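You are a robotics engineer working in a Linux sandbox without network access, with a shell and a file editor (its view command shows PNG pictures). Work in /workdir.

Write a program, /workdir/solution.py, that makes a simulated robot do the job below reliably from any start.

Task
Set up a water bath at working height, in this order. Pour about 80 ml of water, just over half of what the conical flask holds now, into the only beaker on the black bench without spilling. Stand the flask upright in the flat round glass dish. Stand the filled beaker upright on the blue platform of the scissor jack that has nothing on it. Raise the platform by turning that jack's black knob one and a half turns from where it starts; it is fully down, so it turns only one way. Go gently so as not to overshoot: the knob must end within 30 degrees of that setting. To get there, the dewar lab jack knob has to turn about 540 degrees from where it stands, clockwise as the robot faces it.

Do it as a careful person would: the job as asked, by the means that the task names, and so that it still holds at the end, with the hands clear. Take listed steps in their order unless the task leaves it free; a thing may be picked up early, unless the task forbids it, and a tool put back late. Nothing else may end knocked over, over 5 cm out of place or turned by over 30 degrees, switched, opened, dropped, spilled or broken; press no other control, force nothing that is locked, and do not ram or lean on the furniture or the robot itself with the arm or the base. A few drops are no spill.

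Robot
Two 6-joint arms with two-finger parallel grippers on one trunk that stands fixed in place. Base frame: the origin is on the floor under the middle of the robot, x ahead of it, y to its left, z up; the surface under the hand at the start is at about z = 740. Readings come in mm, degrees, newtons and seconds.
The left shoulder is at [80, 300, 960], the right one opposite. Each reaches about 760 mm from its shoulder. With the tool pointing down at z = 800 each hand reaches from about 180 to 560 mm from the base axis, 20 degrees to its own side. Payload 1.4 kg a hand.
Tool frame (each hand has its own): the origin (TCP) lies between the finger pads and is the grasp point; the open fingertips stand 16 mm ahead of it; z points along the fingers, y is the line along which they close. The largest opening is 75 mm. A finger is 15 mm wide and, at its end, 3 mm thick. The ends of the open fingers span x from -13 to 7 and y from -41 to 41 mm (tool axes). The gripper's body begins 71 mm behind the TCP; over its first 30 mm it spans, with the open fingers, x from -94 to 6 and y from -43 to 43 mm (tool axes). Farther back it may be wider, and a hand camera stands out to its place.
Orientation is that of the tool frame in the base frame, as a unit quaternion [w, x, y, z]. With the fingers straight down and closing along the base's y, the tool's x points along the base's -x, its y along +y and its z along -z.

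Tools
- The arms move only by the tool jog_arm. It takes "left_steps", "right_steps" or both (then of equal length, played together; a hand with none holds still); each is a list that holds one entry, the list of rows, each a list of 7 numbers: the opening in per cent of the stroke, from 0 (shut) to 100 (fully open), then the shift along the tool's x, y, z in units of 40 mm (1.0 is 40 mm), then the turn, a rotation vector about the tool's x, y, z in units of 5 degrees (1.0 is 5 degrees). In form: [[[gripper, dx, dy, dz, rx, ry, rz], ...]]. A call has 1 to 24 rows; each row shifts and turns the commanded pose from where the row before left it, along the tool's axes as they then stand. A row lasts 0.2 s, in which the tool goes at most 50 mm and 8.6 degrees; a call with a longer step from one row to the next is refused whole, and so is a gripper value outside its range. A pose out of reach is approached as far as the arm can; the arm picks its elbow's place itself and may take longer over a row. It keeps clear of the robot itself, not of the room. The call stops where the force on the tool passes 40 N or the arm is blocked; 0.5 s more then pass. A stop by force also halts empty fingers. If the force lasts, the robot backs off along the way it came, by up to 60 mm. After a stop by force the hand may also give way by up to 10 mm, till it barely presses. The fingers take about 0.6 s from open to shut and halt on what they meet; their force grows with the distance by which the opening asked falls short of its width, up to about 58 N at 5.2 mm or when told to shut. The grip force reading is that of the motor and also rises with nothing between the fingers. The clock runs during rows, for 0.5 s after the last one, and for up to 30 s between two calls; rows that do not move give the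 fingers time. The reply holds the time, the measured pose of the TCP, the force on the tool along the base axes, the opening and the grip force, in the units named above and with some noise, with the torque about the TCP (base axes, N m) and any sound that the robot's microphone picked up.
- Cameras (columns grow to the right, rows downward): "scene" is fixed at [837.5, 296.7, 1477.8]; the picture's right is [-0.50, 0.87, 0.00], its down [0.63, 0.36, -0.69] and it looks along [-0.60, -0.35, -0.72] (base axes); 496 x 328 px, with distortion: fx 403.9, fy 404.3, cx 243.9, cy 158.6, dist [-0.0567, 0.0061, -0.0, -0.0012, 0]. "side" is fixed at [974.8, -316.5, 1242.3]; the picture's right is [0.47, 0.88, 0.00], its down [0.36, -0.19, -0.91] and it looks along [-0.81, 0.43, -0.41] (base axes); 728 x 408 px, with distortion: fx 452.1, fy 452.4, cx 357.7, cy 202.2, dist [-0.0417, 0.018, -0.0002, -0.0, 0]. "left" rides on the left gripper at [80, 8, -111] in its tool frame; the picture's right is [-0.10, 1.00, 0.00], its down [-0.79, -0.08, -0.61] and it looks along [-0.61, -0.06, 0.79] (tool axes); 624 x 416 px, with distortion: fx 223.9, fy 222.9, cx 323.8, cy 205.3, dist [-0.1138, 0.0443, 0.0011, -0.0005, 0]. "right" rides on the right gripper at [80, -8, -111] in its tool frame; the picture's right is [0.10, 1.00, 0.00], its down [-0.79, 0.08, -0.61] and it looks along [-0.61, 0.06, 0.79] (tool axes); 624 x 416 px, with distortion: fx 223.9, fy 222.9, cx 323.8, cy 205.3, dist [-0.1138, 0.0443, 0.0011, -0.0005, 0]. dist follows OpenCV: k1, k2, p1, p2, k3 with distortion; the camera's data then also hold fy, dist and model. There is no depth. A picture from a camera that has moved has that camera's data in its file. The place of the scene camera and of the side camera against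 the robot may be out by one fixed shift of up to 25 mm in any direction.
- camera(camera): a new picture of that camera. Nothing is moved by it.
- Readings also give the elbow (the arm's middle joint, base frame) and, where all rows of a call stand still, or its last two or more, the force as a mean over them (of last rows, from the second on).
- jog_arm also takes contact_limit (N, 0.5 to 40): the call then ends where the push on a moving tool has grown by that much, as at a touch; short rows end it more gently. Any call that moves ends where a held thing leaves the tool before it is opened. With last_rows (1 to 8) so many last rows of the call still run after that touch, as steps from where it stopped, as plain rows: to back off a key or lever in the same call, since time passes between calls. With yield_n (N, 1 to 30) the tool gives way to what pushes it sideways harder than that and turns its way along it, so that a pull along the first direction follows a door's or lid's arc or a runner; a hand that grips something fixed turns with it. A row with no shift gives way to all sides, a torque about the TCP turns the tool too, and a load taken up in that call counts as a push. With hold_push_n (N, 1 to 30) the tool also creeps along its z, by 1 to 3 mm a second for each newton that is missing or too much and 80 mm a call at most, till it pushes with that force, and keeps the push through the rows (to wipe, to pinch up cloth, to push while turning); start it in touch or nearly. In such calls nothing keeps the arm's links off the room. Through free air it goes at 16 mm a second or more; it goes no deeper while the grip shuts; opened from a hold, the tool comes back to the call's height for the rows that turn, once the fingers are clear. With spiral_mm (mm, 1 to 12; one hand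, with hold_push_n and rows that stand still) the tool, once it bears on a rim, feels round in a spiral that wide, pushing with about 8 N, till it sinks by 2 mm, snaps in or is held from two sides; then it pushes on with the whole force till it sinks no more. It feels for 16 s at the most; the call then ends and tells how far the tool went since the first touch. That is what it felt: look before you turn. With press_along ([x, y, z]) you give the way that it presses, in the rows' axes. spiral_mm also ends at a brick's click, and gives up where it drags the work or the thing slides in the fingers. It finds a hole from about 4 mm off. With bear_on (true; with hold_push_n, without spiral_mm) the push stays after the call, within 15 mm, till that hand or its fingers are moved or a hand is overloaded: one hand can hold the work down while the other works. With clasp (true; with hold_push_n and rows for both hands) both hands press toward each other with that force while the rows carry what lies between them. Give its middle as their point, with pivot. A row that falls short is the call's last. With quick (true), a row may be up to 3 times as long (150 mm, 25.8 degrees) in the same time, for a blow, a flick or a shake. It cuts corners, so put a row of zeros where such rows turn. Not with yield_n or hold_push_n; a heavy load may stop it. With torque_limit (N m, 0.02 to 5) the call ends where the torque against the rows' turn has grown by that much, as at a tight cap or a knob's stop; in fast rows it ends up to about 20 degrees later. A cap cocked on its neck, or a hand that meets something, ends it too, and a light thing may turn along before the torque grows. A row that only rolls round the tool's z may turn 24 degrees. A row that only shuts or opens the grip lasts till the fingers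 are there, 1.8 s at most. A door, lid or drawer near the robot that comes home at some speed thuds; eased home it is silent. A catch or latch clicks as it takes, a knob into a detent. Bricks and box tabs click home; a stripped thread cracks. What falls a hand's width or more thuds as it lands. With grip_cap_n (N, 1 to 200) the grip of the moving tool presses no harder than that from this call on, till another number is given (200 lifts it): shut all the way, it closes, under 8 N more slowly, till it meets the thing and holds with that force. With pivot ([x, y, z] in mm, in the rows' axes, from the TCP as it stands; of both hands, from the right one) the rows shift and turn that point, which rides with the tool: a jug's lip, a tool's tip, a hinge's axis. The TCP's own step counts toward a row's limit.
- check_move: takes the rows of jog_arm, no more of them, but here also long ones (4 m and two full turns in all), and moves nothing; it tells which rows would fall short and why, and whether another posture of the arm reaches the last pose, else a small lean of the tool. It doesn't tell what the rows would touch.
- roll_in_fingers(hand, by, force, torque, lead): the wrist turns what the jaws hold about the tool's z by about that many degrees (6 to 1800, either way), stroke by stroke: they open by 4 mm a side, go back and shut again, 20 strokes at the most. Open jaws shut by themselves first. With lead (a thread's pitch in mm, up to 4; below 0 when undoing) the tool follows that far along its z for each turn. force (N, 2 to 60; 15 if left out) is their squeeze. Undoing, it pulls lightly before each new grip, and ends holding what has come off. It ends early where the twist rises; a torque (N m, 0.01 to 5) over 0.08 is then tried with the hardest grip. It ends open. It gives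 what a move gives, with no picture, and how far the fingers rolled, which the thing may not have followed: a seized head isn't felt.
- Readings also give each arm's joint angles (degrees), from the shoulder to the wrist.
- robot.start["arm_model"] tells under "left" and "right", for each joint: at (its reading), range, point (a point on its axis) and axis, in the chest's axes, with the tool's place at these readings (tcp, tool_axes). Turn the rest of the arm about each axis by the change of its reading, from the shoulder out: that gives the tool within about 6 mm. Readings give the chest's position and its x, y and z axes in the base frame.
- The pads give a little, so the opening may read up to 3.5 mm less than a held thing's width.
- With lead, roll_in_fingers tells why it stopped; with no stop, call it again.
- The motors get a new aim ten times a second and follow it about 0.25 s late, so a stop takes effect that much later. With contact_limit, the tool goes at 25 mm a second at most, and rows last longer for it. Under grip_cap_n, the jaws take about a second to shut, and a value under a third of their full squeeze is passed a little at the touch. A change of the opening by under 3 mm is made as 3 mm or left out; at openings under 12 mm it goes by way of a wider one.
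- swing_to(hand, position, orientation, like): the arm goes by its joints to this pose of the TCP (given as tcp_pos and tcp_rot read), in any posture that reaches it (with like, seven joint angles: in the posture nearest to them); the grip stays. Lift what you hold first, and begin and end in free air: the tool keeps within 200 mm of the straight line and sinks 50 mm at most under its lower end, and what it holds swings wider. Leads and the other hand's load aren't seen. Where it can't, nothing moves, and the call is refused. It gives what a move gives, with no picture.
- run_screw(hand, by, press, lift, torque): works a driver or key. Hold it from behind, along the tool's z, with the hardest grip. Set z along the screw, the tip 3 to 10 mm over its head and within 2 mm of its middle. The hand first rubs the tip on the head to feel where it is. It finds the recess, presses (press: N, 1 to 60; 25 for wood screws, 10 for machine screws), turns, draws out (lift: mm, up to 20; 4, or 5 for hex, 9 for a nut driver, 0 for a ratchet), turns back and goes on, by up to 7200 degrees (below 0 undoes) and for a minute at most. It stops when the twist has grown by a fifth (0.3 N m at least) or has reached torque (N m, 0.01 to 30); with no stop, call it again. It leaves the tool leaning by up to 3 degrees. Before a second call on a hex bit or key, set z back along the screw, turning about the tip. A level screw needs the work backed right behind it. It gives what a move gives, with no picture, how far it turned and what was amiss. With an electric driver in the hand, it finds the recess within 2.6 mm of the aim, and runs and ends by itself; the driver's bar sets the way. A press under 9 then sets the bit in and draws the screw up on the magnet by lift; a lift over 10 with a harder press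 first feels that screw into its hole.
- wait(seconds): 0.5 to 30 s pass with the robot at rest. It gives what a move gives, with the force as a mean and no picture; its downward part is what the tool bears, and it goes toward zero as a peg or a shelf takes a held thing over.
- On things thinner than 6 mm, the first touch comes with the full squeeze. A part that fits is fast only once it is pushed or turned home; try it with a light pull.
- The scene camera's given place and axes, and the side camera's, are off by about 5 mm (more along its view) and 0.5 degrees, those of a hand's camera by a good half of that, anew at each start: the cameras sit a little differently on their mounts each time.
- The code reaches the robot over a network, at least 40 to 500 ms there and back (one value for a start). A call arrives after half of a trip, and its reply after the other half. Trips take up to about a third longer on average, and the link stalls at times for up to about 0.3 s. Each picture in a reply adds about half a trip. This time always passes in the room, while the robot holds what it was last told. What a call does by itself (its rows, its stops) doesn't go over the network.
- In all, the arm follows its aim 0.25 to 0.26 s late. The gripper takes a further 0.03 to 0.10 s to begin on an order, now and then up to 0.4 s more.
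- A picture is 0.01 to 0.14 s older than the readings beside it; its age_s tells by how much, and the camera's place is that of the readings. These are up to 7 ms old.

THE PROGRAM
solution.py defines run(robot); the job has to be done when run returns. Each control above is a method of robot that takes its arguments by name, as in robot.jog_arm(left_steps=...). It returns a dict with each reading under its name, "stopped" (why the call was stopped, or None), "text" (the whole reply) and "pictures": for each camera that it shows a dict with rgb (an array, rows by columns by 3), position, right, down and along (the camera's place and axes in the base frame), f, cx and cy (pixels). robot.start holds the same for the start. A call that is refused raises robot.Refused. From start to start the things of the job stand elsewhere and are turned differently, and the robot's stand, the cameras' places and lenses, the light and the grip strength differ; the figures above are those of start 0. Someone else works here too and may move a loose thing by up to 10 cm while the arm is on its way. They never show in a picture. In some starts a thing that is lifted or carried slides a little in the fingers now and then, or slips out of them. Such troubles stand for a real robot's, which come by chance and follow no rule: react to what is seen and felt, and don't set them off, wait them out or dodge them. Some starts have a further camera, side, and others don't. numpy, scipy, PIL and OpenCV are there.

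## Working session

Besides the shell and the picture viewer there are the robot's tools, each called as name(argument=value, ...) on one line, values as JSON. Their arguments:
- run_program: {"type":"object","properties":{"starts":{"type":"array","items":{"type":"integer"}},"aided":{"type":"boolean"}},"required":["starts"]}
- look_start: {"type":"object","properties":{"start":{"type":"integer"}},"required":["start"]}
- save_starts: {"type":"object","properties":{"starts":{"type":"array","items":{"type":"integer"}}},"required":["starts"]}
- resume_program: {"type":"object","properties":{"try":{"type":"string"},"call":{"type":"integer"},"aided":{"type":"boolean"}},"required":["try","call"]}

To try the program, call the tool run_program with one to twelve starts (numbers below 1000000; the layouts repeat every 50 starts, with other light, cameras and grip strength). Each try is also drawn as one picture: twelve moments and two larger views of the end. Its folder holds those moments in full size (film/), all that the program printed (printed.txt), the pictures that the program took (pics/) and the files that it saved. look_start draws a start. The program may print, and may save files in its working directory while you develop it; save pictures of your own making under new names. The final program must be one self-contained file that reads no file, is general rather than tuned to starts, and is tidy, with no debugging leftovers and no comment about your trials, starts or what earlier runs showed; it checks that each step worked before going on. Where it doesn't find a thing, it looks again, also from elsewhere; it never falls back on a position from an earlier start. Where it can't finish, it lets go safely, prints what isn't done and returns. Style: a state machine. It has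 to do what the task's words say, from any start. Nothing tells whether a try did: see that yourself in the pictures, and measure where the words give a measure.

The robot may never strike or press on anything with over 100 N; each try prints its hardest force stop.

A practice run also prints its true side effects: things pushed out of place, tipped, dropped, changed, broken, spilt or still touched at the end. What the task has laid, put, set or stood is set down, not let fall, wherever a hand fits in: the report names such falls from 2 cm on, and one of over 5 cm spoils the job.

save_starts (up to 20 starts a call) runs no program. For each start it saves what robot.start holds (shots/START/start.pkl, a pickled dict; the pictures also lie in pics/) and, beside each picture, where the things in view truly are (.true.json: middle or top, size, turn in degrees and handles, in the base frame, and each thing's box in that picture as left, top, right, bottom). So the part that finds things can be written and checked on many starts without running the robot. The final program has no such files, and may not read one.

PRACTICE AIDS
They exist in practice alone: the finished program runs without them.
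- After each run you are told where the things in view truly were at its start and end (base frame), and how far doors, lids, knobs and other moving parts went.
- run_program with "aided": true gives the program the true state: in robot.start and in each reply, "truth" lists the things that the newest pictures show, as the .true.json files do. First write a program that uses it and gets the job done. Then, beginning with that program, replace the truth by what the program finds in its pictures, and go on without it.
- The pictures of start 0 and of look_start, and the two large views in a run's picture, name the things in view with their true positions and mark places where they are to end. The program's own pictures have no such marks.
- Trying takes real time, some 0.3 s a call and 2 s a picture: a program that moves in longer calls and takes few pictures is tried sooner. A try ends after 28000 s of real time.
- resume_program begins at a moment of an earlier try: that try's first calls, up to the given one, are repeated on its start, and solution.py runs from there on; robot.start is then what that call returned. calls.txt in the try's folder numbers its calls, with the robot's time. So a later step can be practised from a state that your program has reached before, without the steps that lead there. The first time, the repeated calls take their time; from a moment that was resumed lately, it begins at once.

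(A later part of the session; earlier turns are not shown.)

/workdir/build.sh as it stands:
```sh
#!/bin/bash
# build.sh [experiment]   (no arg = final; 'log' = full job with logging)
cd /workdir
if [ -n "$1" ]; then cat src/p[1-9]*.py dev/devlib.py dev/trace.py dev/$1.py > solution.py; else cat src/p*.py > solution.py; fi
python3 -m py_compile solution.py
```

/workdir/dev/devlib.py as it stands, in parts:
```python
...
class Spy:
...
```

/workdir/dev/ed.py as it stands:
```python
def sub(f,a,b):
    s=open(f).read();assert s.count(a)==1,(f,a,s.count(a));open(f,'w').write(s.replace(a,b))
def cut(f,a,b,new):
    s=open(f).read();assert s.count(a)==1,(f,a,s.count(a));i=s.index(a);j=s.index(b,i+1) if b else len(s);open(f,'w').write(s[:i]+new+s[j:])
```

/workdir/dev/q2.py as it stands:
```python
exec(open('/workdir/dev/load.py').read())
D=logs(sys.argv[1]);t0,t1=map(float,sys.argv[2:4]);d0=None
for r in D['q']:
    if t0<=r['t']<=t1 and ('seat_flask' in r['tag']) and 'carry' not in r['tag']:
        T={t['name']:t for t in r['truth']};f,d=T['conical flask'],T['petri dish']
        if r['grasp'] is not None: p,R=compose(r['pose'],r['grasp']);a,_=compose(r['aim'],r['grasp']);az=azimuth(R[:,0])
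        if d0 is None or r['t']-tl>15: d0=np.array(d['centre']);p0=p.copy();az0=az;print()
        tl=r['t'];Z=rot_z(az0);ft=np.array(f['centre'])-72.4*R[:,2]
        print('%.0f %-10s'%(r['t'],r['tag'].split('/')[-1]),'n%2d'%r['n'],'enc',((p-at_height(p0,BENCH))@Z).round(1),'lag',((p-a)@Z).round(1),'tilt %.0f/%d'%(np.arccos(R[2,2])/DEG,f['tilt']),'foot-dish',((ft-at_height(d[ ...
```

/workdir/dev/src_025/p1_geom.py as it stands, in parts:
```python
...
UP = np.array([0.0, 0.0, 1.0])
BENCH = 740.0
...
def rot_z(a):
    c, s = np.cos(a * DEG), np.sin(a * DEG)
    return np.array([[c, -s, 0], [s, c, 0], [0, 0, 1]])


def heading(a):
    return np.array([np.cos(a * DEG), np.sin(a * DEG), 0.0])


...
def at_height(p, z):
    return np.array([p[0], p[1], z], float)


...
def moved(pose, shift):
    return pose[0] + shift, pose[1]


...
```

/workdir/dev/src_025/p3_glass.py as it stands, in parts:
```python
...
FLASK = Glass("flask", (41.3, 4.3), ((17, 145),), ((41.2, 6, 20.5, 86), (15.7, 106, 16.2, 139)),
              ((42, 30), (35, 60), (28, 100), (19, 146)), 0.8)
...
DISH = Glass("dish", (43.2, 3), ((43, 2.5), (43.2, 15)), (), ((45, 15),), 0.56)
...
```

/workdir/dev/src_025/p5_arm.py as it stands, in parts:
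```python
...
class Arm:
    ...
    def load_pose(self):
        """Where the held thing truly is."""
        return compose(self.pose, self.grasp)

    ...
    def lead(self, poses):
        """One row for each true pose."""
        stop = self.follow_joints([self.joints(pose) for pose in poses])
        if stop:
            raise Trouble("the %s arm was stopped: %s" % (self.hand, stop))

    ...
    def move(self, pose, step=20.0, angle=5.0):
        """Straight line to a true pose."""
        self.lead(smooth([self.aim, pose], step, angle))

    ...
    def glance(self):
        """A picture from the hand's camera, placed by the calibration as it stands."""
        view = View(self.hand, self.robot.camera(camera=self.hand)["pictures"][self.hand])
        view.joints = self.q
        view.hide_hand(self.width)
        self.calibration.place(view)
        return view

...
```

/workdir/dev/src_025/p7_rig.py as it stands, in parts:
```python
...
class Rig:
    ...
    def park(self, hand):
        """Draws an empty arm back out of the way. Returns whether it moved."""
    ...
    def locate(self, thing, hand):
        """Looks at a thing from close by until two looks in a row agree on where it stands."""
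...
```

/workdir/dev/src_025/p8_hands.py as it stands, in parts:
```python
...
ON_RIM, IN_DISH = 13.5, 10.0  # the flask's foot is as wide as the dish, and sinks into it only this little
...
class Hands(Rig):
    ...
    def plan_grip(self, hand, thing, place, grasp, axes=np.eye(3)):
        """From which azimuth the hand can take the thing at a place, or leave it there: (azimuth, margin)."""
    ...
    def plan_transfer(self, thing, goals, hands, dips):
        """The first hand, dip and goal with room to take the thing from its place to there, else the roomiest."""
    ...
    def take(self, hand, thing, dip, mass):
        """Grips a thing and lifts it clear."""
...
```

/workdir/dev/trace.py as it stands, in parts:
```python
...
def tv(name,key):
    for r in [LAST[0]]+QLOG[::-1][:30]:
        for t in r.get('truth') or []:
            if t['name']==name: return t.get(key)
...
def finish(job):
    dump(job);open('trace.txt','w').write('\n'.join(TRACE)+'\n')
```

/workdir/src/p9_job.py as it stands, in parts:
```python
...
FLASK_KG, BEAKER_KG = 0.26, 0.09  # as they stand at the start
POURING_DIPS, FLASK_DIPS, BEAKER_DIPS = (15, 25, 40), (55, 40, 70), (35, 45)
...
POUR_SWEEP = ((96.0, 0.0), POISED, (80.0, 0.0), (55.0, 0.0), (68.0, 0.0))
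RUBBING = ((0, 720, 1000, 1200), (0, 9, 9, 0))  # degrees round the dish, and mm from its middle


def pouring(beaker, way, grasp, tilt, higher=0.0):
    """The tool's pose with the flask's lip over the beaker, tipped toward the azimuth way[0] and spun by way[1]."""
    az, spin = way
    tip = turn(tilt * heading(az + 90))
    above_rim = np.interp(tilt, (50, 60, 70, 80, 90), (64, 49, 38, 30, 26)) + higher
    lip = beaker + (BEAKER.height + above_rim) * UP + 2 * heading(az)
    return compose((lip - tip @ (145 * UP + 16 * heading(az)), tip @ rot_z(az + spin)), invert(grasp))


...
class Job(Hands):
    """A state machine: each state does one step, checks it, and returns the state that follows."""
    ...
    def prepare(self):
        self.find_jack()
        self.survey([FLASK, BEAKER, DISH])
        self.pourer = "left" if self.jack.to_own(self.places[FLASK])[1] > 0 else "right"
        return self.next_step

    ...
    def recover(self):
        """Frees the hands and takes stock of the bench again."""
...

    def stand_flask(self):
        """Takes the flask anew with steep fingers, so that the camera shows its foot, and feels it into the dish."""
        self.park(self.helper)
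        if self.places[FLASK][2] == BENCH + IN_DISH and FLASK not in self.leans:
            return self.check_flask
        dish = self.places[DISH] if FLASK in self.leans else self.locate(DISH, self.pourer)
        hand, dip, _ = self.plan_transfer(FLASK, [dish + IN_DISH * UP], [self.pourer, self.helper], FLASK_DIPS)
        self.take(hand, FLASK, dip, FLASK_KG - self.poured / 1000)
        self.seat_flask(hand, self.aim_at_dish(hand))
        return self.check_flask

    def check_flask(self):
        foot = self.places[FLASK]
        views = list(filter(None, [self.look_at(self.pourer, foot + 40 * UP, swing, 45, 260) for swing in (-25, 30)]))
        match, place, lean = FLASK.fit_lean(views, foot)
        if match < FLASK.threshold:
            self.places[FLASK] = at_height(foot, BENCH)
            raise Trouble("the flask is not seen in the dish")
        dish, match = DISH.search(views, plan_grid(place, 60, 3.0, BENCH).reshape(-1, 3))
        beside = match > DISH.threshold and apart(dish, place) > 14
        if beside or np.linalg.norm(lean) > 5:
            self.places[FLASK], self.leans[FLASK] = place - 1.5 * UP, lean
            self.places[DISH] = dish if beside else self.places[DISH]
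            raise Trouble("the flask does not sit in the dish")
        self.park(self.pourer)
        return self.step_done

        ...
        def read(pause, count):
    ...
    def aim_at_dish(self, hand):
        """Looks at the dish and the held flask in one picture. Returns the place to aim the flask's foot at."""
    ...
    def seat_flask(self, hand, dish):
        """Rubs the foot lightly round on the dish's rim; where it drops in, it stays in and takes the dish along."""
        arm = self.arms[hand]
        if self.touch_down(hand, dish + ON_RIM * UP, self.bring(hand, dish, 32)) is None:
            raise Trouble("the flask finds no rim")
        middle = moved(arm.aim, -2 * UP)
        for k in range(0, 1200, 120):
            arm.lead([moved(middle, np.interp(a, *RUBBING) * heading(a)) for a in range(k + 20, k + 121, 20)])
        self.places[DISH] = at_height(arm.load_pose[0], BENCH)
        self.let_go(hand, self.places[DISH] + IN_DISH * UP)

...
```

```bash
cd /workdir && python3 dev/q2.py 026_start31 0 999 | grep -v "touch_down n 8\|n13" | cut -c1-130; python3 dev/q2.py 026_start2 300 999 | grep -v "touch_down n 8\|n13" | cut -c1-130
```

```text
104 touch_down n 2 enc [-0.8 -0.4 15.8] lag [-1.5 -0.5 -0.7] tilt 0/1 foot-dish [-1.  1. 14.] dish [0. 0.] 0 Fz -1
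105 touch_down n 2 enc [ 0.3 -0.5 13.7] lag [-0.4 -0.5  0.2] tilt 0/1 foot-dish [ 0.  1. 12.] dish [0. 0.] 0 Fz 1
106 touch_down n 2 enc [ 0.6 -1.  13.3] lag [-0.1 -1.1  2.8] tilt 0/1 foot-dish [-0. -0. 12.] dish [0. 1.] 0 Fz 3
108 seat_flask n 6 enc [ 4.5  0.9 13.8] lag [ 4.1 -0.7  5.3] tilt 0/1 foot-dish [ 1.  1. 12.] dish [3. 2.] 0 Fz -1
110 seat_flask n 6 enc [ 4.9  0.3 13.6] lag [6.7 2.  5.1] tilt 1/1 foot-dish [ 1.  1. 12.] dish [3. 2.] 0 Fz -1
112 seat_flask n 6 enc [ 6.8  1.9 13.4] lag [2.  3.5 4.9] tilt 1/1 foot-dish [ 0.  1. 12.] dish [6. 3.] 0 Fz 2
114 seat_flask n 6 enc [ 7.4  4.7 13.9] lag [ 7.6 -1.3  5.4] tilt 1/1 foot-dish [ 1.  1. 13.] dish [6. 5.] 0 Fz 1
115 seat_flask n 6 enc [ 3.5  3.5 14. ] lag [8.8 8.  5.5] tilt 2/1 foot-dish [ 2.  2. 12.] dish [1. 5.] 0 Fz -1
117 seat_flask n 6 enc [11.3  3.  13.6] lag [2.4 6.3 5.1] tilt 1/0 foot-dish [ 0.  1. 12.] dish [10.  4.] 0 Fz -0
119 seat_flask n 6 enc [10.5  9.5 14.2] lag [11.1  0.5  5.7] tilt 2/2 foot-dish [ 2.  2. 13.] dish [9. 9.] 0 Fz -1
121 seat_flask n 6 enc [ 2.4  4.9 14.8] lag [ 8.9 10.3  6.3] tilt 2/1 foot-dish [ 1.  0. 13.] dish [1. 7.] 0 Fz -0
123 seat_flask n 6 enc [ 9.6  4.6 13.4] lag [4.  6.6 4.9] tilt 1/0 foot-dish [ 0.  1. 12.] dish [9. 5.] 0 Fz 1
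125 seat_flask n 6 enc [ 9.8  3.7 13.7] lag [9.2 3.6 5.2] tilt 2/1 foot-dish [ 2.  1. 12.] dish [8. 6.] 0 Fz -1
126 let_go     n 1 enc [ 9.7  3.4 13.5] lag [-0.1 -0.3 -0.2] tilt 1/1 foot-dish [ 2.  1. 12.] dish [8. 6.] 0 Fz -2
127 let_go     n 2 enc [ 9.7  3.4 13.5] lag [-0.1 -0.3 -0.2] tilt 1/1 foot-dish [ 2.  1. 12.] dish [8. 6.] 0 Fz -1

182 touch_down n 2 enc [-0.6 -0.1 14.2] lag [-0.6 -0.4 -2.3] tilt 0/1 foot-dish [-3.  8. 15.] dish [0. 0.] 0 Fz -0
183 touch_down n 2 enc [ 0.   0.8 13.4] lag [ 0.1  0.5 -0.1] tilt 0/1 foot-dish [-3.  8. 15.] dish [0. 0.] 0 Fz 0
184 touch_down n 2 enc [ 0.6  1.  13.1] lag [0.6 0.7 2.6] tilt 0/1 foot-dish [-2.  8. 15.] dish [0. 0.] 0 Fz 4
186 seat_flask n 6 enc [ 2.9  2.1 14. ] lag [2.8 0.3 5.5] tilt 0/1 foot-dish [-2. 10. 15.] dish [ 1. -1.] 0 Fz -1
188 seat_flask n 6 enc [ 3.7  1.7 13.9] lag [6.5 2.8 5.4] tilt 1/1 foot-dish [-1. 11. 15.] dish [ 1. -1.] 0 Fz 0
190 seat_flask n 6 enc [ 6.7  3.5 12.9] lag [2.9 5.7 4.4] tilt 1/1 foot-dish [ 3. 12. 14.] dish [ 1. -1.] 1 Fz 3
192 seat_flask n 6 enc [ 8.2  5.1 13.9] lag [ 7.9 -1.2  5.4] tilt 1/2 foot-dish [ 5. 12. 15.] dish [1. 0.] 0 Fz -0
194 seat_flask n 6 enc [ 1.6  3.9 14. ] lag [8.3 6.9 5.5] tilt 2/2 foot-dish [-0. 11. 15.] dish [-1.  2.] 0 Fz -0
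196 seat_flask n 6 enc [14.5  1.8 12.6] lag [7.1 6.5 4.1] tilt 2/2 foot-dish [13.  8. 14.] dish [-1.  2.] 0 Fz 1
198 seat_flask n 6 enc [11.9 10.4 14.3] lag [11.4  1.1  5.8] tilt 2/2 foot-dish [10. 16. 16.] dish [-1.  2.] 0 Fz 2
200 seat_flask n 6 enc [ 2.3  4.2 14.4] lag [10.3  8.   5.9] tilt 2/2 foot-dish [-0. 12. 15.] dish [-1.  2.] 0 Fz -1
202 seat_flask n 6 enc [ 8.7  4.5 12.9] lag [4.2 7.2 4.4] tilt 2/1 foot-dish [ 7. 11. 14.] dish [-1.  2.] 0 Fz 1
204 seat_flask n 6 enc [ 8.2  3.9 13.7] lag [8.3 3.6 5.2] tilt 1/1 foot-dish [ 7. 11. 15.] dish [-1.  2.] 0 Fz -0
205 let_go     n 2 enc [ 8.   3.8 13.4] lag [-0.2 -0.1 -0.3] tilt 1/1 foot-dish [ 6. 11. 15.] dish [-1.  2.] 0 Fz -1
206 let_go     n 2 enc [ 8.   3.8 13.4] lag [-0.2 -0.1 -0.3] tilt 1/9 foot-dish [ 1.  1. 12.] dish [-1.  2.] 0 Fz -0

272 touch_down n 2 enc [-0.3 -1.4 14.7] lag [-0.4 -0.2 -1.8] tilt 0/1 foot-dish [-13.  -2.  19.] dish [0. 0.] 0 Fz -1
273 touch_down n 2 enc [ 0.  -1.2 12. ] lag [-0.  -0.1 -1.5] tilt 0/1 foot-dish [-13.  -1.  16.] dish [0. 0.] 0 Fz 0
274 touch_down n 2 enc [ 1.2  0.1 10.5] lag [1.1 1.3 0. ] tilt 0/0 foot-dish [-11.   0.  14.] dish [0. 0.] 0 Fz 2
275 touch_down n 2 enc [ 2.8  1.1 10.3] lag [2.8 2.3 2.8] tilt 1/0 foot-dish [-10.   1.  14.] dish [0. 0.] 0 Fz 5
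277 seat_flask n 6 enc [ 3.3  2.4 10.3] lag [3.3 2.1 4.8] tilt 0/0 foot-dish [-8.  1. 14.] dish [0. 0.] 0 Fz 2
279 seat_flask n 6 enc [ 4.1  1.7 11.1] lag [6.5 4.6 5.6] tilt 1/1 foot-dish [-8.  2. 15.] dish [0. 0.] 0 Fz 2
280 seat_flask n 6 enc [ 6.6  2.2 10.3] lag [2.4 5.3 4.8] tilt 1/1 foot-dish [-7.  2. 14.] dish [ 1. -0.] 0 Fz 0
282 seat_flask n 6 enc [ 7.   3.6 10.8] lag [ 7.5 -1.2  5.3] tilt 1/1 foot-dish [-6.  2. 15.] dish [1. 0.] 1 Fz 3
284 seat_flask n 6 enc [ 5.4  2.9 11.6] lag [11.5  8.4  6.1] tilt 2/1 foot-dish [-9.  2. 15.] dish [1. 0.] 0 Fz -0
286 seat_flask n 6 enc [11.3  1.8  9.7] lag [3.  6.7 4.2] tilt 1/1 foot-dish [-3.  2. 14.] dish [1. 0.] 0 Fz 5
288 seat_flask n 6 enc [ 9.8  9.2 11. ] lag [10.6  1.4  5.5] tilt 1/1 foot-dish [-4.  7. 15.] dish [1. 0.] 0 Fz -2
290 seat_flask n 6 enc [ 2.2  3.2 11.7] lag [9.5 9.6 6.2] tilt 2/1 foot-dish [-12.   3.  15.] dish [1. 0.] 0 Fz -2
292 seat_flask n 6 enc [ 7.9  2.2 10.1] lag [3.  5.6 4.6] tilt 1/1 foot-dish [-6.  1. 14.] dish [1. 0.] 0 Fz 3
294 seat_flask n 6 enc [ 8.4  1.6 10.8] lag [8.3 2.8 5.3] tilt 1/0 foot-dish [-7.  1. 15.] dish [2. 0.] 0 Fz 1
295 let_go     n 1 enc [ 8.5  1.1 10.5] lag [ 0.1 -0.5 -0.3] tilt 1/0 foot-dish [-7.  1. 15.] dish [2. 0.] 0 Fz 2
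296 let_go     n 2 enc [ 8.5  1.1 10.5] lag [ 0.1 -0.5 -0.3] tilt 1/12 foot-dish [ 9.  1. 11.] dish [7. 0.] 0 Fz 1

351 touch_down n 2 enc [-0.2  0.5 15.5] lag [-1.3  0.4 -1. ] tilt 1/2 foot-dish [-1. -4. 18.] dish [0. 0.] 0 Fz 0
352 touch_down n 2 enc [ 0.7  0.6 12. ] lag [-0.4  0.6 -1.5] tilt 0/2 foot-dish [-1. -4. 15.] dish [0. 0.] 0 Fz -0
353 touch_down n 2 enc [ 1.8  1.  11.5] lag [0.7 0.9 1. ] tilt 0/3 foot-dish [ 1. -4. 14.] dish [0. 0.] 0 Fz 3
354 touch_down n 2 enc [ 5.2  1.  11.4] lag [4.  1.  3.9] tilt 0/3 foot-dish [ 4. -3. 14.] dish [0. 0.] 0 Fz 4
356 seat_flask n 6 enc [10.8  2.4 11.7] lag [9.6 0.9 6.2] tilt 1/4 foot-dish [ 9. -2. 14.] dish [0. 0.] 0 Fz -2
358 seat_flask n 6 enc [10.1  0.9 11.6] lag [11.6  2.3  6.1] tilt 2/5 foot-dish [ 9. -3. 14.] dish [0. 0.] 0 Fz 1
360 seat_flask n 6 enc [15.3  0.7 11.4] lag [10.4  3.1  5.9] tilt 1/4 foot-dish [14. -4. 14.] dish [ 1. -1.] 0 Fz 3
362 seat_flask n 6 enc [14.6  4.2 11.7] lag [13.3 -1.8  6.2] tilt 2/5 foot-dish [13. -1. 14.] dish [ 1. -1.] 0 Fz 2
363 seat_flask n 6 enc [ 6.5  5.1 10.8] lag [12.1  8.6  5.3] tilt 2/4 foot-dish [ 5.  2. 13.] dish [0. 0.] 0 Fz -1
365 seat_flask n 6 enc [18.   2.3 11.1] lag [9.3 7.1 5.6] tilt 2/4 foot-dish [12.  2. 14.] dish [ 5. -3.] 0 Fz 1
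367 seat_flask n 6 enc [16.8  9.2 12.7] lag [15.3  0.2  7.2] tilt 3/5 foot-dish [12.  6. 15.] dish [ 5. -2.] 0 Fz -0
369 seat_flask n 6 enc [ 4.5  5.5 10.4] lag [11.3  9.7  4.9] tilt 3/4 foot-dish [-0.  0. 13.] dish [3. 1.] 0 Fz -1
371 seat_flask n 6 enc [13.5  3.6  9.7] lag [7.8 6.5 4.2] tilt 2/4 foot-dish [ 2.  2. 13.] dish [10. -3.] 0 Fz 2
373 seat_flask n 6 enc [10.7  2.5 10. ] lag [9.6 2.5 4.5] tilt 1/4 foot-dish [ 1.  1. 12.] dish [ 9. -2.] 0 Fz -2
374 let_go     n 2 enc [11.1  2.2  9.2] lag [ 0.4 -0.4 -0.8] tilt 1/4 foot-dish [ 1.  1. 12.] dish [ 9. -2.] 0 Fz 1
376 let_go     n 2 enc [11.1  2.2  9.2] lag [ 0.4 -0.4 -0.8] tilt 1/4 foot-dish [ 1.  1. 12.] dish [ 9. -2.] 0 Fz 1

427 touch_down n 2 enc [-0.2 -0.  14.9] lag [-0.9  0.6 -1.6] tilt 0/4 foot-dish [-10.  -8.  17.] dish [0. 0.] 0 Fz 3
428 touch_down n 2 enc [ 0.3 -0.  14.7] lag [-0.4  0.6  1.2] tilt 0/4 foot-dish [-11.  -8.  16.] dish [ 1. -1.] 0 Fz 5
429 touch_down n 2 enc [ 0.4  0.6 14.7] lag [-0.3  1.2  4.2] tilt 0/4 foot-dish [-11.  -7.  16.] dish [ 1. -1.] 0 Fz 7
431 seat_flask n 6 enc [ 2.5  1.  15. ] lag [1.8 0.1 6.5] tilt 0/4 foot-dish [-10.  -7.  17.] dish [1. 0.] 0 Fz 3
433 seat_flask n 6 enc [ 3.2  0.2 15.5] lag [5.1 2.3 7. ] tilt 1/5 foot-dish [-9. -7. 17.] dish [1. 0.] 0 Fz 4
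435 seat_flask n 6 enc [ 6.1  1.1 14. ] lag [1.5 4.  5.5] tilt 0/3 foot-dish [-7. -6. 16.] dish [ 2. -0.] 0 Fz 7
437 seat_flask n 6 enc [ 7.1  2.6 15.2] lag [ 6.4 -2.8  6.7] tilt 1/4 foot-dish [-7. -7. 17.] dish [3. 1.] 0 Fz 2
439 seat_flask n 6 enc [ 6.4  1.  16.1] lag [12.3  5.3  7.6] tilt 2/5 foot-dish [-8. -7. 17.] dish [3. 1.] 0 Fz 2
441 seat_flask n 6 enc [ 9.   1.6 14.2] lag [0.6 6.8 5.7] tilt 1/2 foot-dish [-5. -6. 16.] dish [3. 1.] 0 Fz 4
443 seat_flask n 6 enc [10.1  4.6 15.1] lag [ 9.3 -3.8  6.6] tilt 2/4 foot-dish [-6. -5. 16.] dish [4. 0.] 0 Fz 2
444 seat_flask n 6 enc [ 4.9  4.1 15.3] lag [12.1  9.1  6.8] tilt 2/4 foot-dish [-7. -5. 16.] dish [-1.  3.] 0 Fz 3
446 seat_flask n 6 enc [ 8.   4.7 13.6] lag [2.7 8.1 5.1] tilt 1/1 foot-dish [-6. -5. 15.] dish [0. 2.] 0 Fz 4
448 seat_flask n 6 enc [ 8.9  4.2 14.3] lag [8.2 4.8 5.8] tilt 1/2 foot-dish [-6. -5. 16.] dish [0. 2.] 0 Fz -0
449 let_go     n 2 enc [ 8.3  4.5 14.1] lag [-0.6  0.3 -0.2] tilt 1/2 foot-dish [-6. -5. 16.] dish [0. 2.] 0 Fz -0
451 let_go     n 2 enc [ 8.3  4.5 14.1] lag [-0.6  0.3 -0.2] tilt 1/10 foot-dish [ 4.  5. 11.] dish [0. 2.] 0 Fz -0

301 seat_flask n 6 enc [ 0.   0.  10.7] lag [ 1.  -3.9  2.2] tilt 0/4 foot-dish [ 0. -0. 12.] dish [0. 0.] 0 Fz 2
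304 seat_flask n 6 enc [-0.6  0.5 11.6] lag [ 5.7 -4.2  3.1] tilt 1/4 foot-dish [-2. -0. 12.] dish [1. 2.] 0 Fz -3
305 let_go     n 5 enc [-1.2 -0.2 11. ] lag [-0.6 -0.7 -0.7] tilt 1/5 foot-dish [-2. -0. 12.] dish [1. 2.] 0 Fz -1
307 let_go     n 2 enc [-1.2 -0.2 11. ] lag [-0.6 -0.7 -0.7] tilt 1/3 foot-dish [-1. -1. 12.] dish [1. 2.] 0 Fz -1

361 touch_down n 2 enc [-0.8  0.1 16.6] lag [-0.5 -0.1  0.1] tilt 0/4 foot-dish [ 1. -8. 18.] dish [0. 0.] 0 Fz -0
362 touch_down n 2 enc [-0.7 -0.3 14.3] lag [-0.3 -0.5  0.8] tilt 0/4 foot-dish [ 1. -8. 16.] dish [0. 0.] 0 Fz 0
363 touch_down n 2 enc [ 0.8 -0.1 14. ] lag [ 1.1 -0.3  3.5] tilt 0/5 foot-dish [ 3. -8. 16.] dish [0. 0.] 0 Fz 2
366 seat_flask n 6 enc [ 4.4  0.3 14.5] lag [ 5.3 -1.3  6. ] tilt 1/5 foot-dish [ 7. -8. 16.] dish [0. 0.] 0 Fz -1
368 seat_flask n 6 enc [ 4.5 -2.1 14.1] lag [6.6 0.1 5.6] tilt 1/5 foot-dish [ 6. -8. 16.] dish [0. 0.] 0 Fz -0
370 seat_flask n 6 enc [ 8.6 -1.  13.9] lag [ 4.5 -0.7  5.4] tilt 1/5 foot-dish [10. -9. 16.] dish [ 1. -0.] 0 Fz -1
372 seat_flask n 6 enc [ 6.2  1.  14.5] lag [ 8.9 -4.8  6. ] tilt 2/6 foot-dish [ 7. -8. 15.] dish [ 1. -0.] 0 Fz -1
374 seat_flask n 6 enc [ 2.7 -2.9 14.8] lag [7.6 2.8 6.3] tilt 1/6 foot-dish [ 5. -9. 16.] dish [ 1. -0.] 0 Fz -2
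376 seat_flask n 6 enc [10.5 -3.4 14.3] lag [ 1.9 -2.5  5.8] tilt 1/5 foot-dish [ 12. -12.  16.] dish [ 1. -0.] 0 Fz 0
378 seat_flask n 6 enc [ 4.   5.8 13. ] lag [ 7.8 -2.7  4.5] tilt 1/5 foot-dish [ 5. -2. 14.] dish [ 1. -0.] 0 Fz -2
380 seat_flask n 6 enc [-3.3 -3.1 10.9] lag [2.4 3.8 2.4] tilt 1/5 foot-dish [-2.  0. 12.] dish [ 1. -9.] 0 Fz -2
382 seat_flask n 6 enc [ 7.7 -3.3 12.1] lag [ 2.7 -2.8  3.6] tilt 1/5 foot-dish [ 3.  1. 13.] dish [  7. -13.] 0 Fz -1
384 seat_flask n 6 enc [ 5.4 -2.7 12.5] lag [ 5.8 -2.9  4. ] tilt 1/5 foot-dish [ 0.  2. 13.] dish [  8. -12.] 0 Fz -4
386 let_go     n 5 enc [ 4.8 -3.7 11.2] lag [-0.7 -1.  -1.4] tilt 1/5 foot-dish [-0.  1. 13.] dish [  8. -11.] 0 Fz 0
388 let_go     n 2 enc [ 4.8 -3.7 11.2] lag [-0.7 -1.  -1.4] tilt 1/8 foot-dish [-4. -1. 11.] dish [  8. -11.] 0 Fz -1

451 touch_down n 2 enc [ 0.1  0.1 16.7] lag [-0.3  0.   0.2] tilt 0/3 foot-dish [ -9. -11.  21.] dish [0. 0.] 0 Fz 1
452 touch_down n 2 enc [ 1.2  0.2 14.6] lag [0.9 0.1 1.1] tilt 0/3 foot-dish [ -8. -11.  19.] dish [0. 0.] 0 Fz -1
453 touch_down n 2 enc [-0.2  0.2 11.5] lag [-0.5  0.1  1. ] tilt 0/3 foot-dish [ -9. -11.  16.] dish [0. 0.] 0 Fz 1
455 touch_down n 2 enc [-0.1  0.  11.3] lag [-0.4 -0.1  3.8] tilt 0/3 foot-dish [ -9. -11.  16.] dish [0. 0.] 0 Fz 1
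457 seat_flask n 6 enc [ 4.2  0.2 12.3] lag [ 4.5 -1.3  6.8] tilt 1/3 foot-dish [ -5. -11.  16.] dish [0. 0.] 0 Fz -0
459 seat_flask n 6 enc [ 4.4 -1.3 11.8] lag [5.8 1.  6.3] tilt 1/3 foot-dish [ -5. -10.  16.] dish [0. 0.] 0 Fz 0
461 seat_flask n 6 enc [ 8.3 -0.3 11.3] lag [ 3.5 -0.   5.8] tilt 0/3 foot-dish [ -0. -11.  16.] dish [0. 0.] 0 Fz 1
463 seat_flask n 6 enc [ 8.6  1.4 12.3] lag [10.9 -4.2  6.8] tilt 2/4 foot-dish [-1. -9. 16.] dish [0. 0.] 0 Fz -1
465 seat_flask n 6 enc [ 4.8 -0.3 12.2] lag [8.8 5.7 6.7] tilt 2/4 foot-dish [-2. -9. 17.] dish [-2.  0.] 0 Fz -2
467 seat_flask n 6 enc [11.6 -1.9 11. ] lag [ 2.3 -1.2  5.5] tilt 1/3 foot-dish [  4. -13.  16.] dish [-1.  0.] 0 Fz -1
469 seat_flask n 6 enc [ 6.1  6.2 10.8] lag [ 9.6 -2.1  5.3] tilt 1/4 foot-dish [-1. -4. 14.] dish [-2. -1.] 0 Fz -3
472 seat_flask n 6 enc [ 1.3 -1.1 10.6] lag [6.1 6.2 5.1] tilt 1/4 foot-dish [-1. -3. 15.] dish [-7. -6.] 0 Fz -2
474 seat_flask n 6 enc [ 8.9 -2.1  9.6] lag [ 3.2 -1.7  4.1] tilt 1/3 foot-dish [ 4.  0. 13.] dish [ -4. -14.] 0 Fz -3
476 seat_flask n 6 enc [ 8.2 -1.5 10. ] lag [ 7.8 -1.7  4.5] tilt 1/3 foot-dish [ 3.  2. 14.] dish [ -4. -14.] 0 Fz -1
477 let_go     n 4 enc [ 6.8 -1.   9.5] lag [-1.3  0.6 -0.5] tilt 1/3 foot-dish [ 2.  3. 14.] dish [ -4. -14.] 0 Fz -0
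479 let_go     n 2 enc [ 6.8 -1.   9.5] lag [-1.3  0.6 -0.5] tilt 1/6 foot-dish [-0. -1. 12.] dish [ -4. -14.] 0 Fz -1
```

```bash
cd /workdir && python3 - <<'E'
exec(open('dev/ed.py').read())
f='src/p9_job.py'
cut(f,'RUBBING = ','\n\n\ndef pouring','RUBBING = (6, 7, 9, 11, 13, 7)  # radii of the rounds in which the flask seeks the dish; friction takes some mm off')
cut(f,'        middle = moved(arm.aim, -2 * UP)','        self.places[DISH] = at_height(arm.load_pose','''        middle = moved(arm.aim, -1.5 * UP)
        for radius in RUBBING:
            feet = []
            for arc in np.split(np.arange(0, 360, 15), 3):
                arm.lead([moved(middle, radius * heading(a)) for a in arc])
                feet.append(arm.load_pose[0])
            middle = moved(middle, at_height(dish - np.mean(feet, axis=0), 0))
        arm.move(middle, 3)
''')
cut(f,'    def stand_flask(self):','    def check_flask(self):','''    def stand_flask(self):
        """Takes the flask anew with steep fingers, so that the camera shows its foot, and feels it into the dish."""
        self.park(self.helper)
        if FLASK in self.leans:
            return self.lift_flask_off
        if self.places[FLASK][2] == BENCH + IN_DISH:
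            return self.check_flask
        dish = self.locate(DISH, self.pourer)
        hand, dip, _ = self.plan_transfer(FLASK, [dish + IN_DISH * UP], [self.pourer, self.helper], FLASK_DIPS)
        self.take(hand, FLASK, dip, FLASK_KG - self.poured / 1000)
        self.seat_flask(hand, self.aim_at_dish(hand))
        return self.check_flask

    def lift_flask_off(self):
        """Moves a flask that sits badly from the dish to the bench, where it can be taken straight again."""
        hand, dip, _ = self.plan_transfer(FLASK, [self.places[FLASK]], [self.pourer], FLASK_DIPS)
        self.take(hand, FLASK, dip, FLASK_KG - self.poured / 1000)
        return self.put_flask_back

''')
E
cat > dev/e8.py <<'E'
def run(robot):
    job=JOB[0]=Job(Spy(robot))
    try:
        job.prepare();h=job.pourer;arm=job.arms[h];job.locate(DISH,h)
        def T():
            return np.array(tv('conical flask','centre')),np.array(tv('petri dish','centre')),tv('conical flask','tilt')
        for e in ((0,7),(-7,0),(6,-6),(-5,-7)):
          try:
            if job.places[FLASK][2]>BENCH: job.lift_flask_off()();job.locate(DISH,h)
            job.take(h,FLASK,55,.2)
            d=job.aim_at_dish(h);d0=T()[1];az=job.plan_grip(h,FLASK,d+IN_DISH*UP,arm.grasp)[0];t0=LAST[0]['time_s']
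            job.seat_flask(h,d+rot_z(az)@[*e,0])
            arm.glance();f,d1,tilt=T()
            print(e,'t',t0,'flask-dish',((f-d1)@rot_z(az)).round(),'tilt',tilt,'dish moved',((d1-d0)@rot_z(az))[:2].round(),flush=True)
            job.check_flask()
          except Trouble as x: print(x);job.recover()
    except Exception as e: print(repr(e))
    finally: finish(job)
E
sed -i 's/FLASK,55,.2)/FLASK,55,.26)/' dev/e8.py; OMP_NUM_THREADS=1 LEAN=1 python3 dev/dry.py 'range(50)' 0 0 | cut -c1-250;./build.sh e8
```

```text
ok 50 of 50 moved ['0', '3', '5', '6', '7', '8', '13', '15', '19', '20', '23', '26', '27', '28', '31', '32', '33', '35', '38', '41', '42', '43', '46', '48', '49'] knob views [28, 28, 28, 28, 28, 28, 28, 28, 28, 28, 28, 28, 28, 28, 28, 28, 28, 28, 28,
```

run_program(starts=[31,2], aided=true)

```text
start 31: the program ran to its end; ended at 671 s after 376 calls; force stops 0; side effects: dish was pushed out of place; picture: runs/027_start31/film.png
truly, at the start (base frame, mm): conical flask middle [419.0, -253.0, 812.0], turned 15.0 degrees; lab beaker middle [590.0, 184.0, 787.0], turned 108.0 degrees; petri dish middle [221.0, -98.0, 747.0], turned 16.0 degrees; dewar lab jack top top [516.0, -92.0, 796.0], turned -135.0 degrees; dewar lab jack knob middle [448.0, -23.0, 768.0], turned to -0.0 degrees (shut 0.0, open 5040.0); soapy water tray middle [267.0, -409.0, 761.0], turned -135.0 degrees; ultrasonic cleaner start key middle [467.0, -457.0, 815.0], slid to -0.0 (shut 0.0, open 2.0); foam pad middle [409.0, -528.0, 882.0]; slit foam collar middle [409.0, -532.0, 907.0]; ultrasonic cleaner lid middle [400.0, -536.0, 867.0], turned to -0.0 degrees (shut 0.0, open 100.0); ultrasonic cleaner middle [408.0, -541.0, 802.0], turned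 -136.0 degrees; spare lead plug middle [513.0, -453.0, 748.0], turned -135.0 degrees; dewar lab jack platform middle [516.0, -92.0, 793.0], slid to -0.0 (shut 0.0, open 126.0); dewar lab jack upper outer arm middle [539.0, -114.0, 779.0], turned to -0.0 degrees (shut -2.0, open 62.0); dewar lab jack upper inner arm middle [494.0, -70.0, 779.0], turned to -0.0 degrees (shut -2.0, open 62.0); dewar lab jack lower outer arm middle [547.0, -123.0, 764.0], turned to -0.0 degrees (shut -2.0, open 62.0)
truly, at the end (base frame, mm): conical flask middle [219.0, -108.0, 826.0], turned 41.0 degrees; lab beaker middle [590.0, 184.0, 787.0], turned 108.0 degrees; petri dish middle [236.0, -91.0, 747.0], turned 62.0 degrees; dewar lab jack top top [516.0, -92.0, 796.0], turned -135.0 degrees; dewar lab jack knob middle [448.0, -23.0, 768.0], turned to -0.0 degrees (shut 0.0, open 5040.0); slit foam collar middle [409.0, -532.0, 907.0]; foam pad middle [409.0, -528.0, 882.0]; ultrasonic cleaner lid middle [400.0, -536.0, 867.0], turned to -0.0 degrees (shut 0.0, open 100.0); ultrasonic cleaner start key middle [467.0, -457.0, 815.0], slid to -0.0 (shut 0.0, open 2.0); ultrasonic cleaner middle [408.0, -541.0, 802.0], turned -136.0 degrees; soapy water tray middle [267.0, -409.0, 761.0], turned -135.0 degrees; spare lead plug middle [513.0, -453.0, 748.0], turned -135.0 degrees; lower rod holder bolt middle [556.0, -699.0, 1075.0], turned to 0.0 degrees (shut 0.0, open 360.0); method sheet middle [593.0, -375.0, 740.0], its own corners [[568.0, -219.0, 740.0], [438.0, -346.0, 740.0], [617.0, -530.0, 740.0], [748.0, -404.0, 740.0]], 100% lying open; lower rod holder middle [530.0, -725.0, 1078.0], slid to 0.0 (shut 0.0, open 170.0); dewar lab jack platform middle [516.0, -92.0,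 793.0], slid to -0.0 (shut 0.0, open 126.0)
truly, parts that move: dewar lab jack knob turns from 0 (shut) to 5040 (open) degrees: -0 at the start, -0 to -0 on the way, -0 at the end; ultrasonic cleaner start key slides from 0 (shut) to 2 (open) mm: -0 at the start, -0 to -0 on the way, -0 at the end; ultrasonic cleaner lid turns from 0 (shut) to 100 (open) degrees: -0 at the start, -0 to -0 on the way, -0 at the end; dewar lab jack platform slides from 0 (shut) to 126 (open) mm: -0 at the start, -0 to -0 on the way, -0 at the end; dewar lab jack upper outer arm turns from -2 (shut) to 62 (open) degrees: -0 at the start, -0 to -0 on the way, -0 at the end; dewar lab jack upper inner arm turns from -2 (shut) to 62 (open) degrees: -0 at the start, -0 to -0 on the way, -0 at the end; dewar lab jack lower outer arm turns from -2 (shut) to 62 (open) degrees: -0 at the start, -0 to -0 on the way, -0 at the end; dewar lab jack lower inner arm turns from -2 (shut) to 62 (open) degrees: -0 at the start, -0 to -0 on the way, -0 at the end
(0, 7) t 96.3 flask-dish [ 0.  0. 77.] tilt 1 dish moved [2. 4.]
(-7, 0) t 256.1 flask-dish [ 1. -1. 77.] tilt 2 dish moved [-7. -2.]
(6, -6) t 409.0 flask-dish [-15.  -9.  79.] tilt 0 dish moved [ 9. -1.]
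(-5, -7) t 596.8 flask-dish [-23.  -6.  79.] tilt 0 dish moved [11. -1.]

start 2: the program ran to its end; ended at 679 s after 361 calls; force stops 0; side effects: none; picture: runs/027_start2/film.png
truly, at the start (base frame, mm): conical flask middle [608.0, -241.0, 812.0], turned 26.0 degrees; lab beaker middle [411.0, 176.0, 787.0], turned 62.0 degrees; petri dish middle [446.0, -226.0, 747.0], turned -30.0 degrees; dewar lab jack top top [580.0, 0.0, 796.0], turned -90.0 degrees; dewar lab jack knob middle [483.0, 0.0, 768.0], turned to -0.0 degrees (shut 0.0, open 5040.0); wiping cloth middle [457.0, 478.0, 741.0], its own corners [[334.0, 604.0, 741.0], [330.0, 365.0, 741.0], [571.0, 358.0, 741.0], [576.0, 597.0, 741.0]], 100% lying open; lid middle [640.0, 360.0, 829.0], turned -90.0 degrees; silica sand jar middle [640.0, 360.0, 786.0], turned -90.0 degrees; soapy water tray middle [628.0, -400.0, 761.0], turned -90.0 degrees; lid middle [640.0, 440.0, 829.0], turned -90.0 degrees; lab thermometer middle [360.0, -550.0, 745.0], turned -90.0 degrees; silica gel jar middle [640.0, 440.0, 786.0], turned -90.0 degrees; marker pen middle [430.0, -600.0, 749.0], turned -90.0 degrees; dewar lab jack thrust collar middle [490.0, 0.0, 768.0], slid to -0.0 (shut -2.0, open 70.0); front organiser lid middle [747.0, 277.0, 896.0], turned to -0.0 degrees (shut 0.0, open 100.0); dewar lab jack lower inner arm middle [536.0, 0.0, 764.0], turned to -0.0 degrees (shut -2.0, open 62.0)
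truly, at the end (base frame, mm): conical flask middle [442.0, -232.0, 824.0], turned 25.0 degrees; lab beaker middle [411.0, 176.0, 787.0], turned 62.0 degrees; petri dish middle [443.0, -232.0, 747.0], turned 59.0 degrees; dewar lab jack top top [580.0, 0.0, 796.0], turned -90.0 degrees; dewar lab jack knob middle [483.0, 0.0, 768.0], turned to -0.0 degrees (shut 0.0, open 5040.0); lid middle [640.0, 360.0, 829.0], turned -90.0 degrees; lid middle [640.0, 440.0, 829.0], turned -90.0 degrees; wiping cloth middle [457.0, 478.0, 741.0], its own corners [[334.0, 604.0, 741.0], [330.0, 365.0, 741.0], [571.0, 358.0, 741.0], [576.0, 597.0, 741.0]], 100% lying open; silica sand jar middle [640.0, 360.0, 786.0], turned -90.0 degrees; soapy water tray middle [628.0, -400.0, 761.0], turned -90.0 degrees; front organiser lid middle [747.0, 277.0, 896.0], turned to -0.0 degrees (shut 0.0, open 100.0); lab thermometer middle [360.0, -550.0, 745.0], turned -90.0 degrees; silica gel jar middle [640.0, 440.0, 786.0], turned -90.0 degrees; marker pen middle [430.0, -600.0, 749.0], turned -90.0 degrees; slit foam collar middle [815.0, -386.0, 907.0]; foam pad middle [812.0, -384.0, 882.0]
truly, parts that move: dewar lab jack knob turns from 0 (shut) to 5040 (open) degrees: -0 at the start, -0 to -0 on the way, -0 at the end; dewar lab jack thrust collar slides from -2 (shut) to 70 (open) mm: -0 at the start, -0 to -0 on the way, -0 at the end; front organiser lid turns from 0 (shut) to 100 (open) degrees: -0 at the start, -0 to -0 on the way, -0 at the end; dewar lab jack lower inner arm turns from -2 (shut) to 62 (open) degrees: -0 at the start, -0 to -0 on the way, -0 at the end; dewar lab jack upper inner arm turns from -2 (shut) to 62 (open) degrees: -0 at the start, -0 to -0 on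 the way, -0 at the end; dewar lab jack platform slides from 0 (shut) to 126 (open) mm: -0 at the start, -0 to -0 on the way, -0 at the end; dewar lab jack upper outer arm turns from -2 (shut) to 62 (open) degrees: -0 at the start, -0 to -0 on the way, -0 at the end; dewar lab jack lower outer arm turns from -2 (shut) to 62 (open) degrees: -0 at the start, -0 to -0 on the way, -0 at the end
(0, 7) t 110.2 flask-dish [ 3. -0. 77.] tilt 16 dish moved [-1.  5.]
the flask does not sit in the dish
(-7, 0) t 276.5 flask-dish [ 5.  3. 76.] tilt 14 dish moved [2. 5.]
the flask does not sit in the dish
(6, -6) t 438.3 flask-dish [-0. -1. 77.] tilt 2 dish moved [ 5. -8.]
(-5, -7) t 600.6 flask-dish [-1.  0. 77.] tilt 2 dish moved [ -6. -10.]
```

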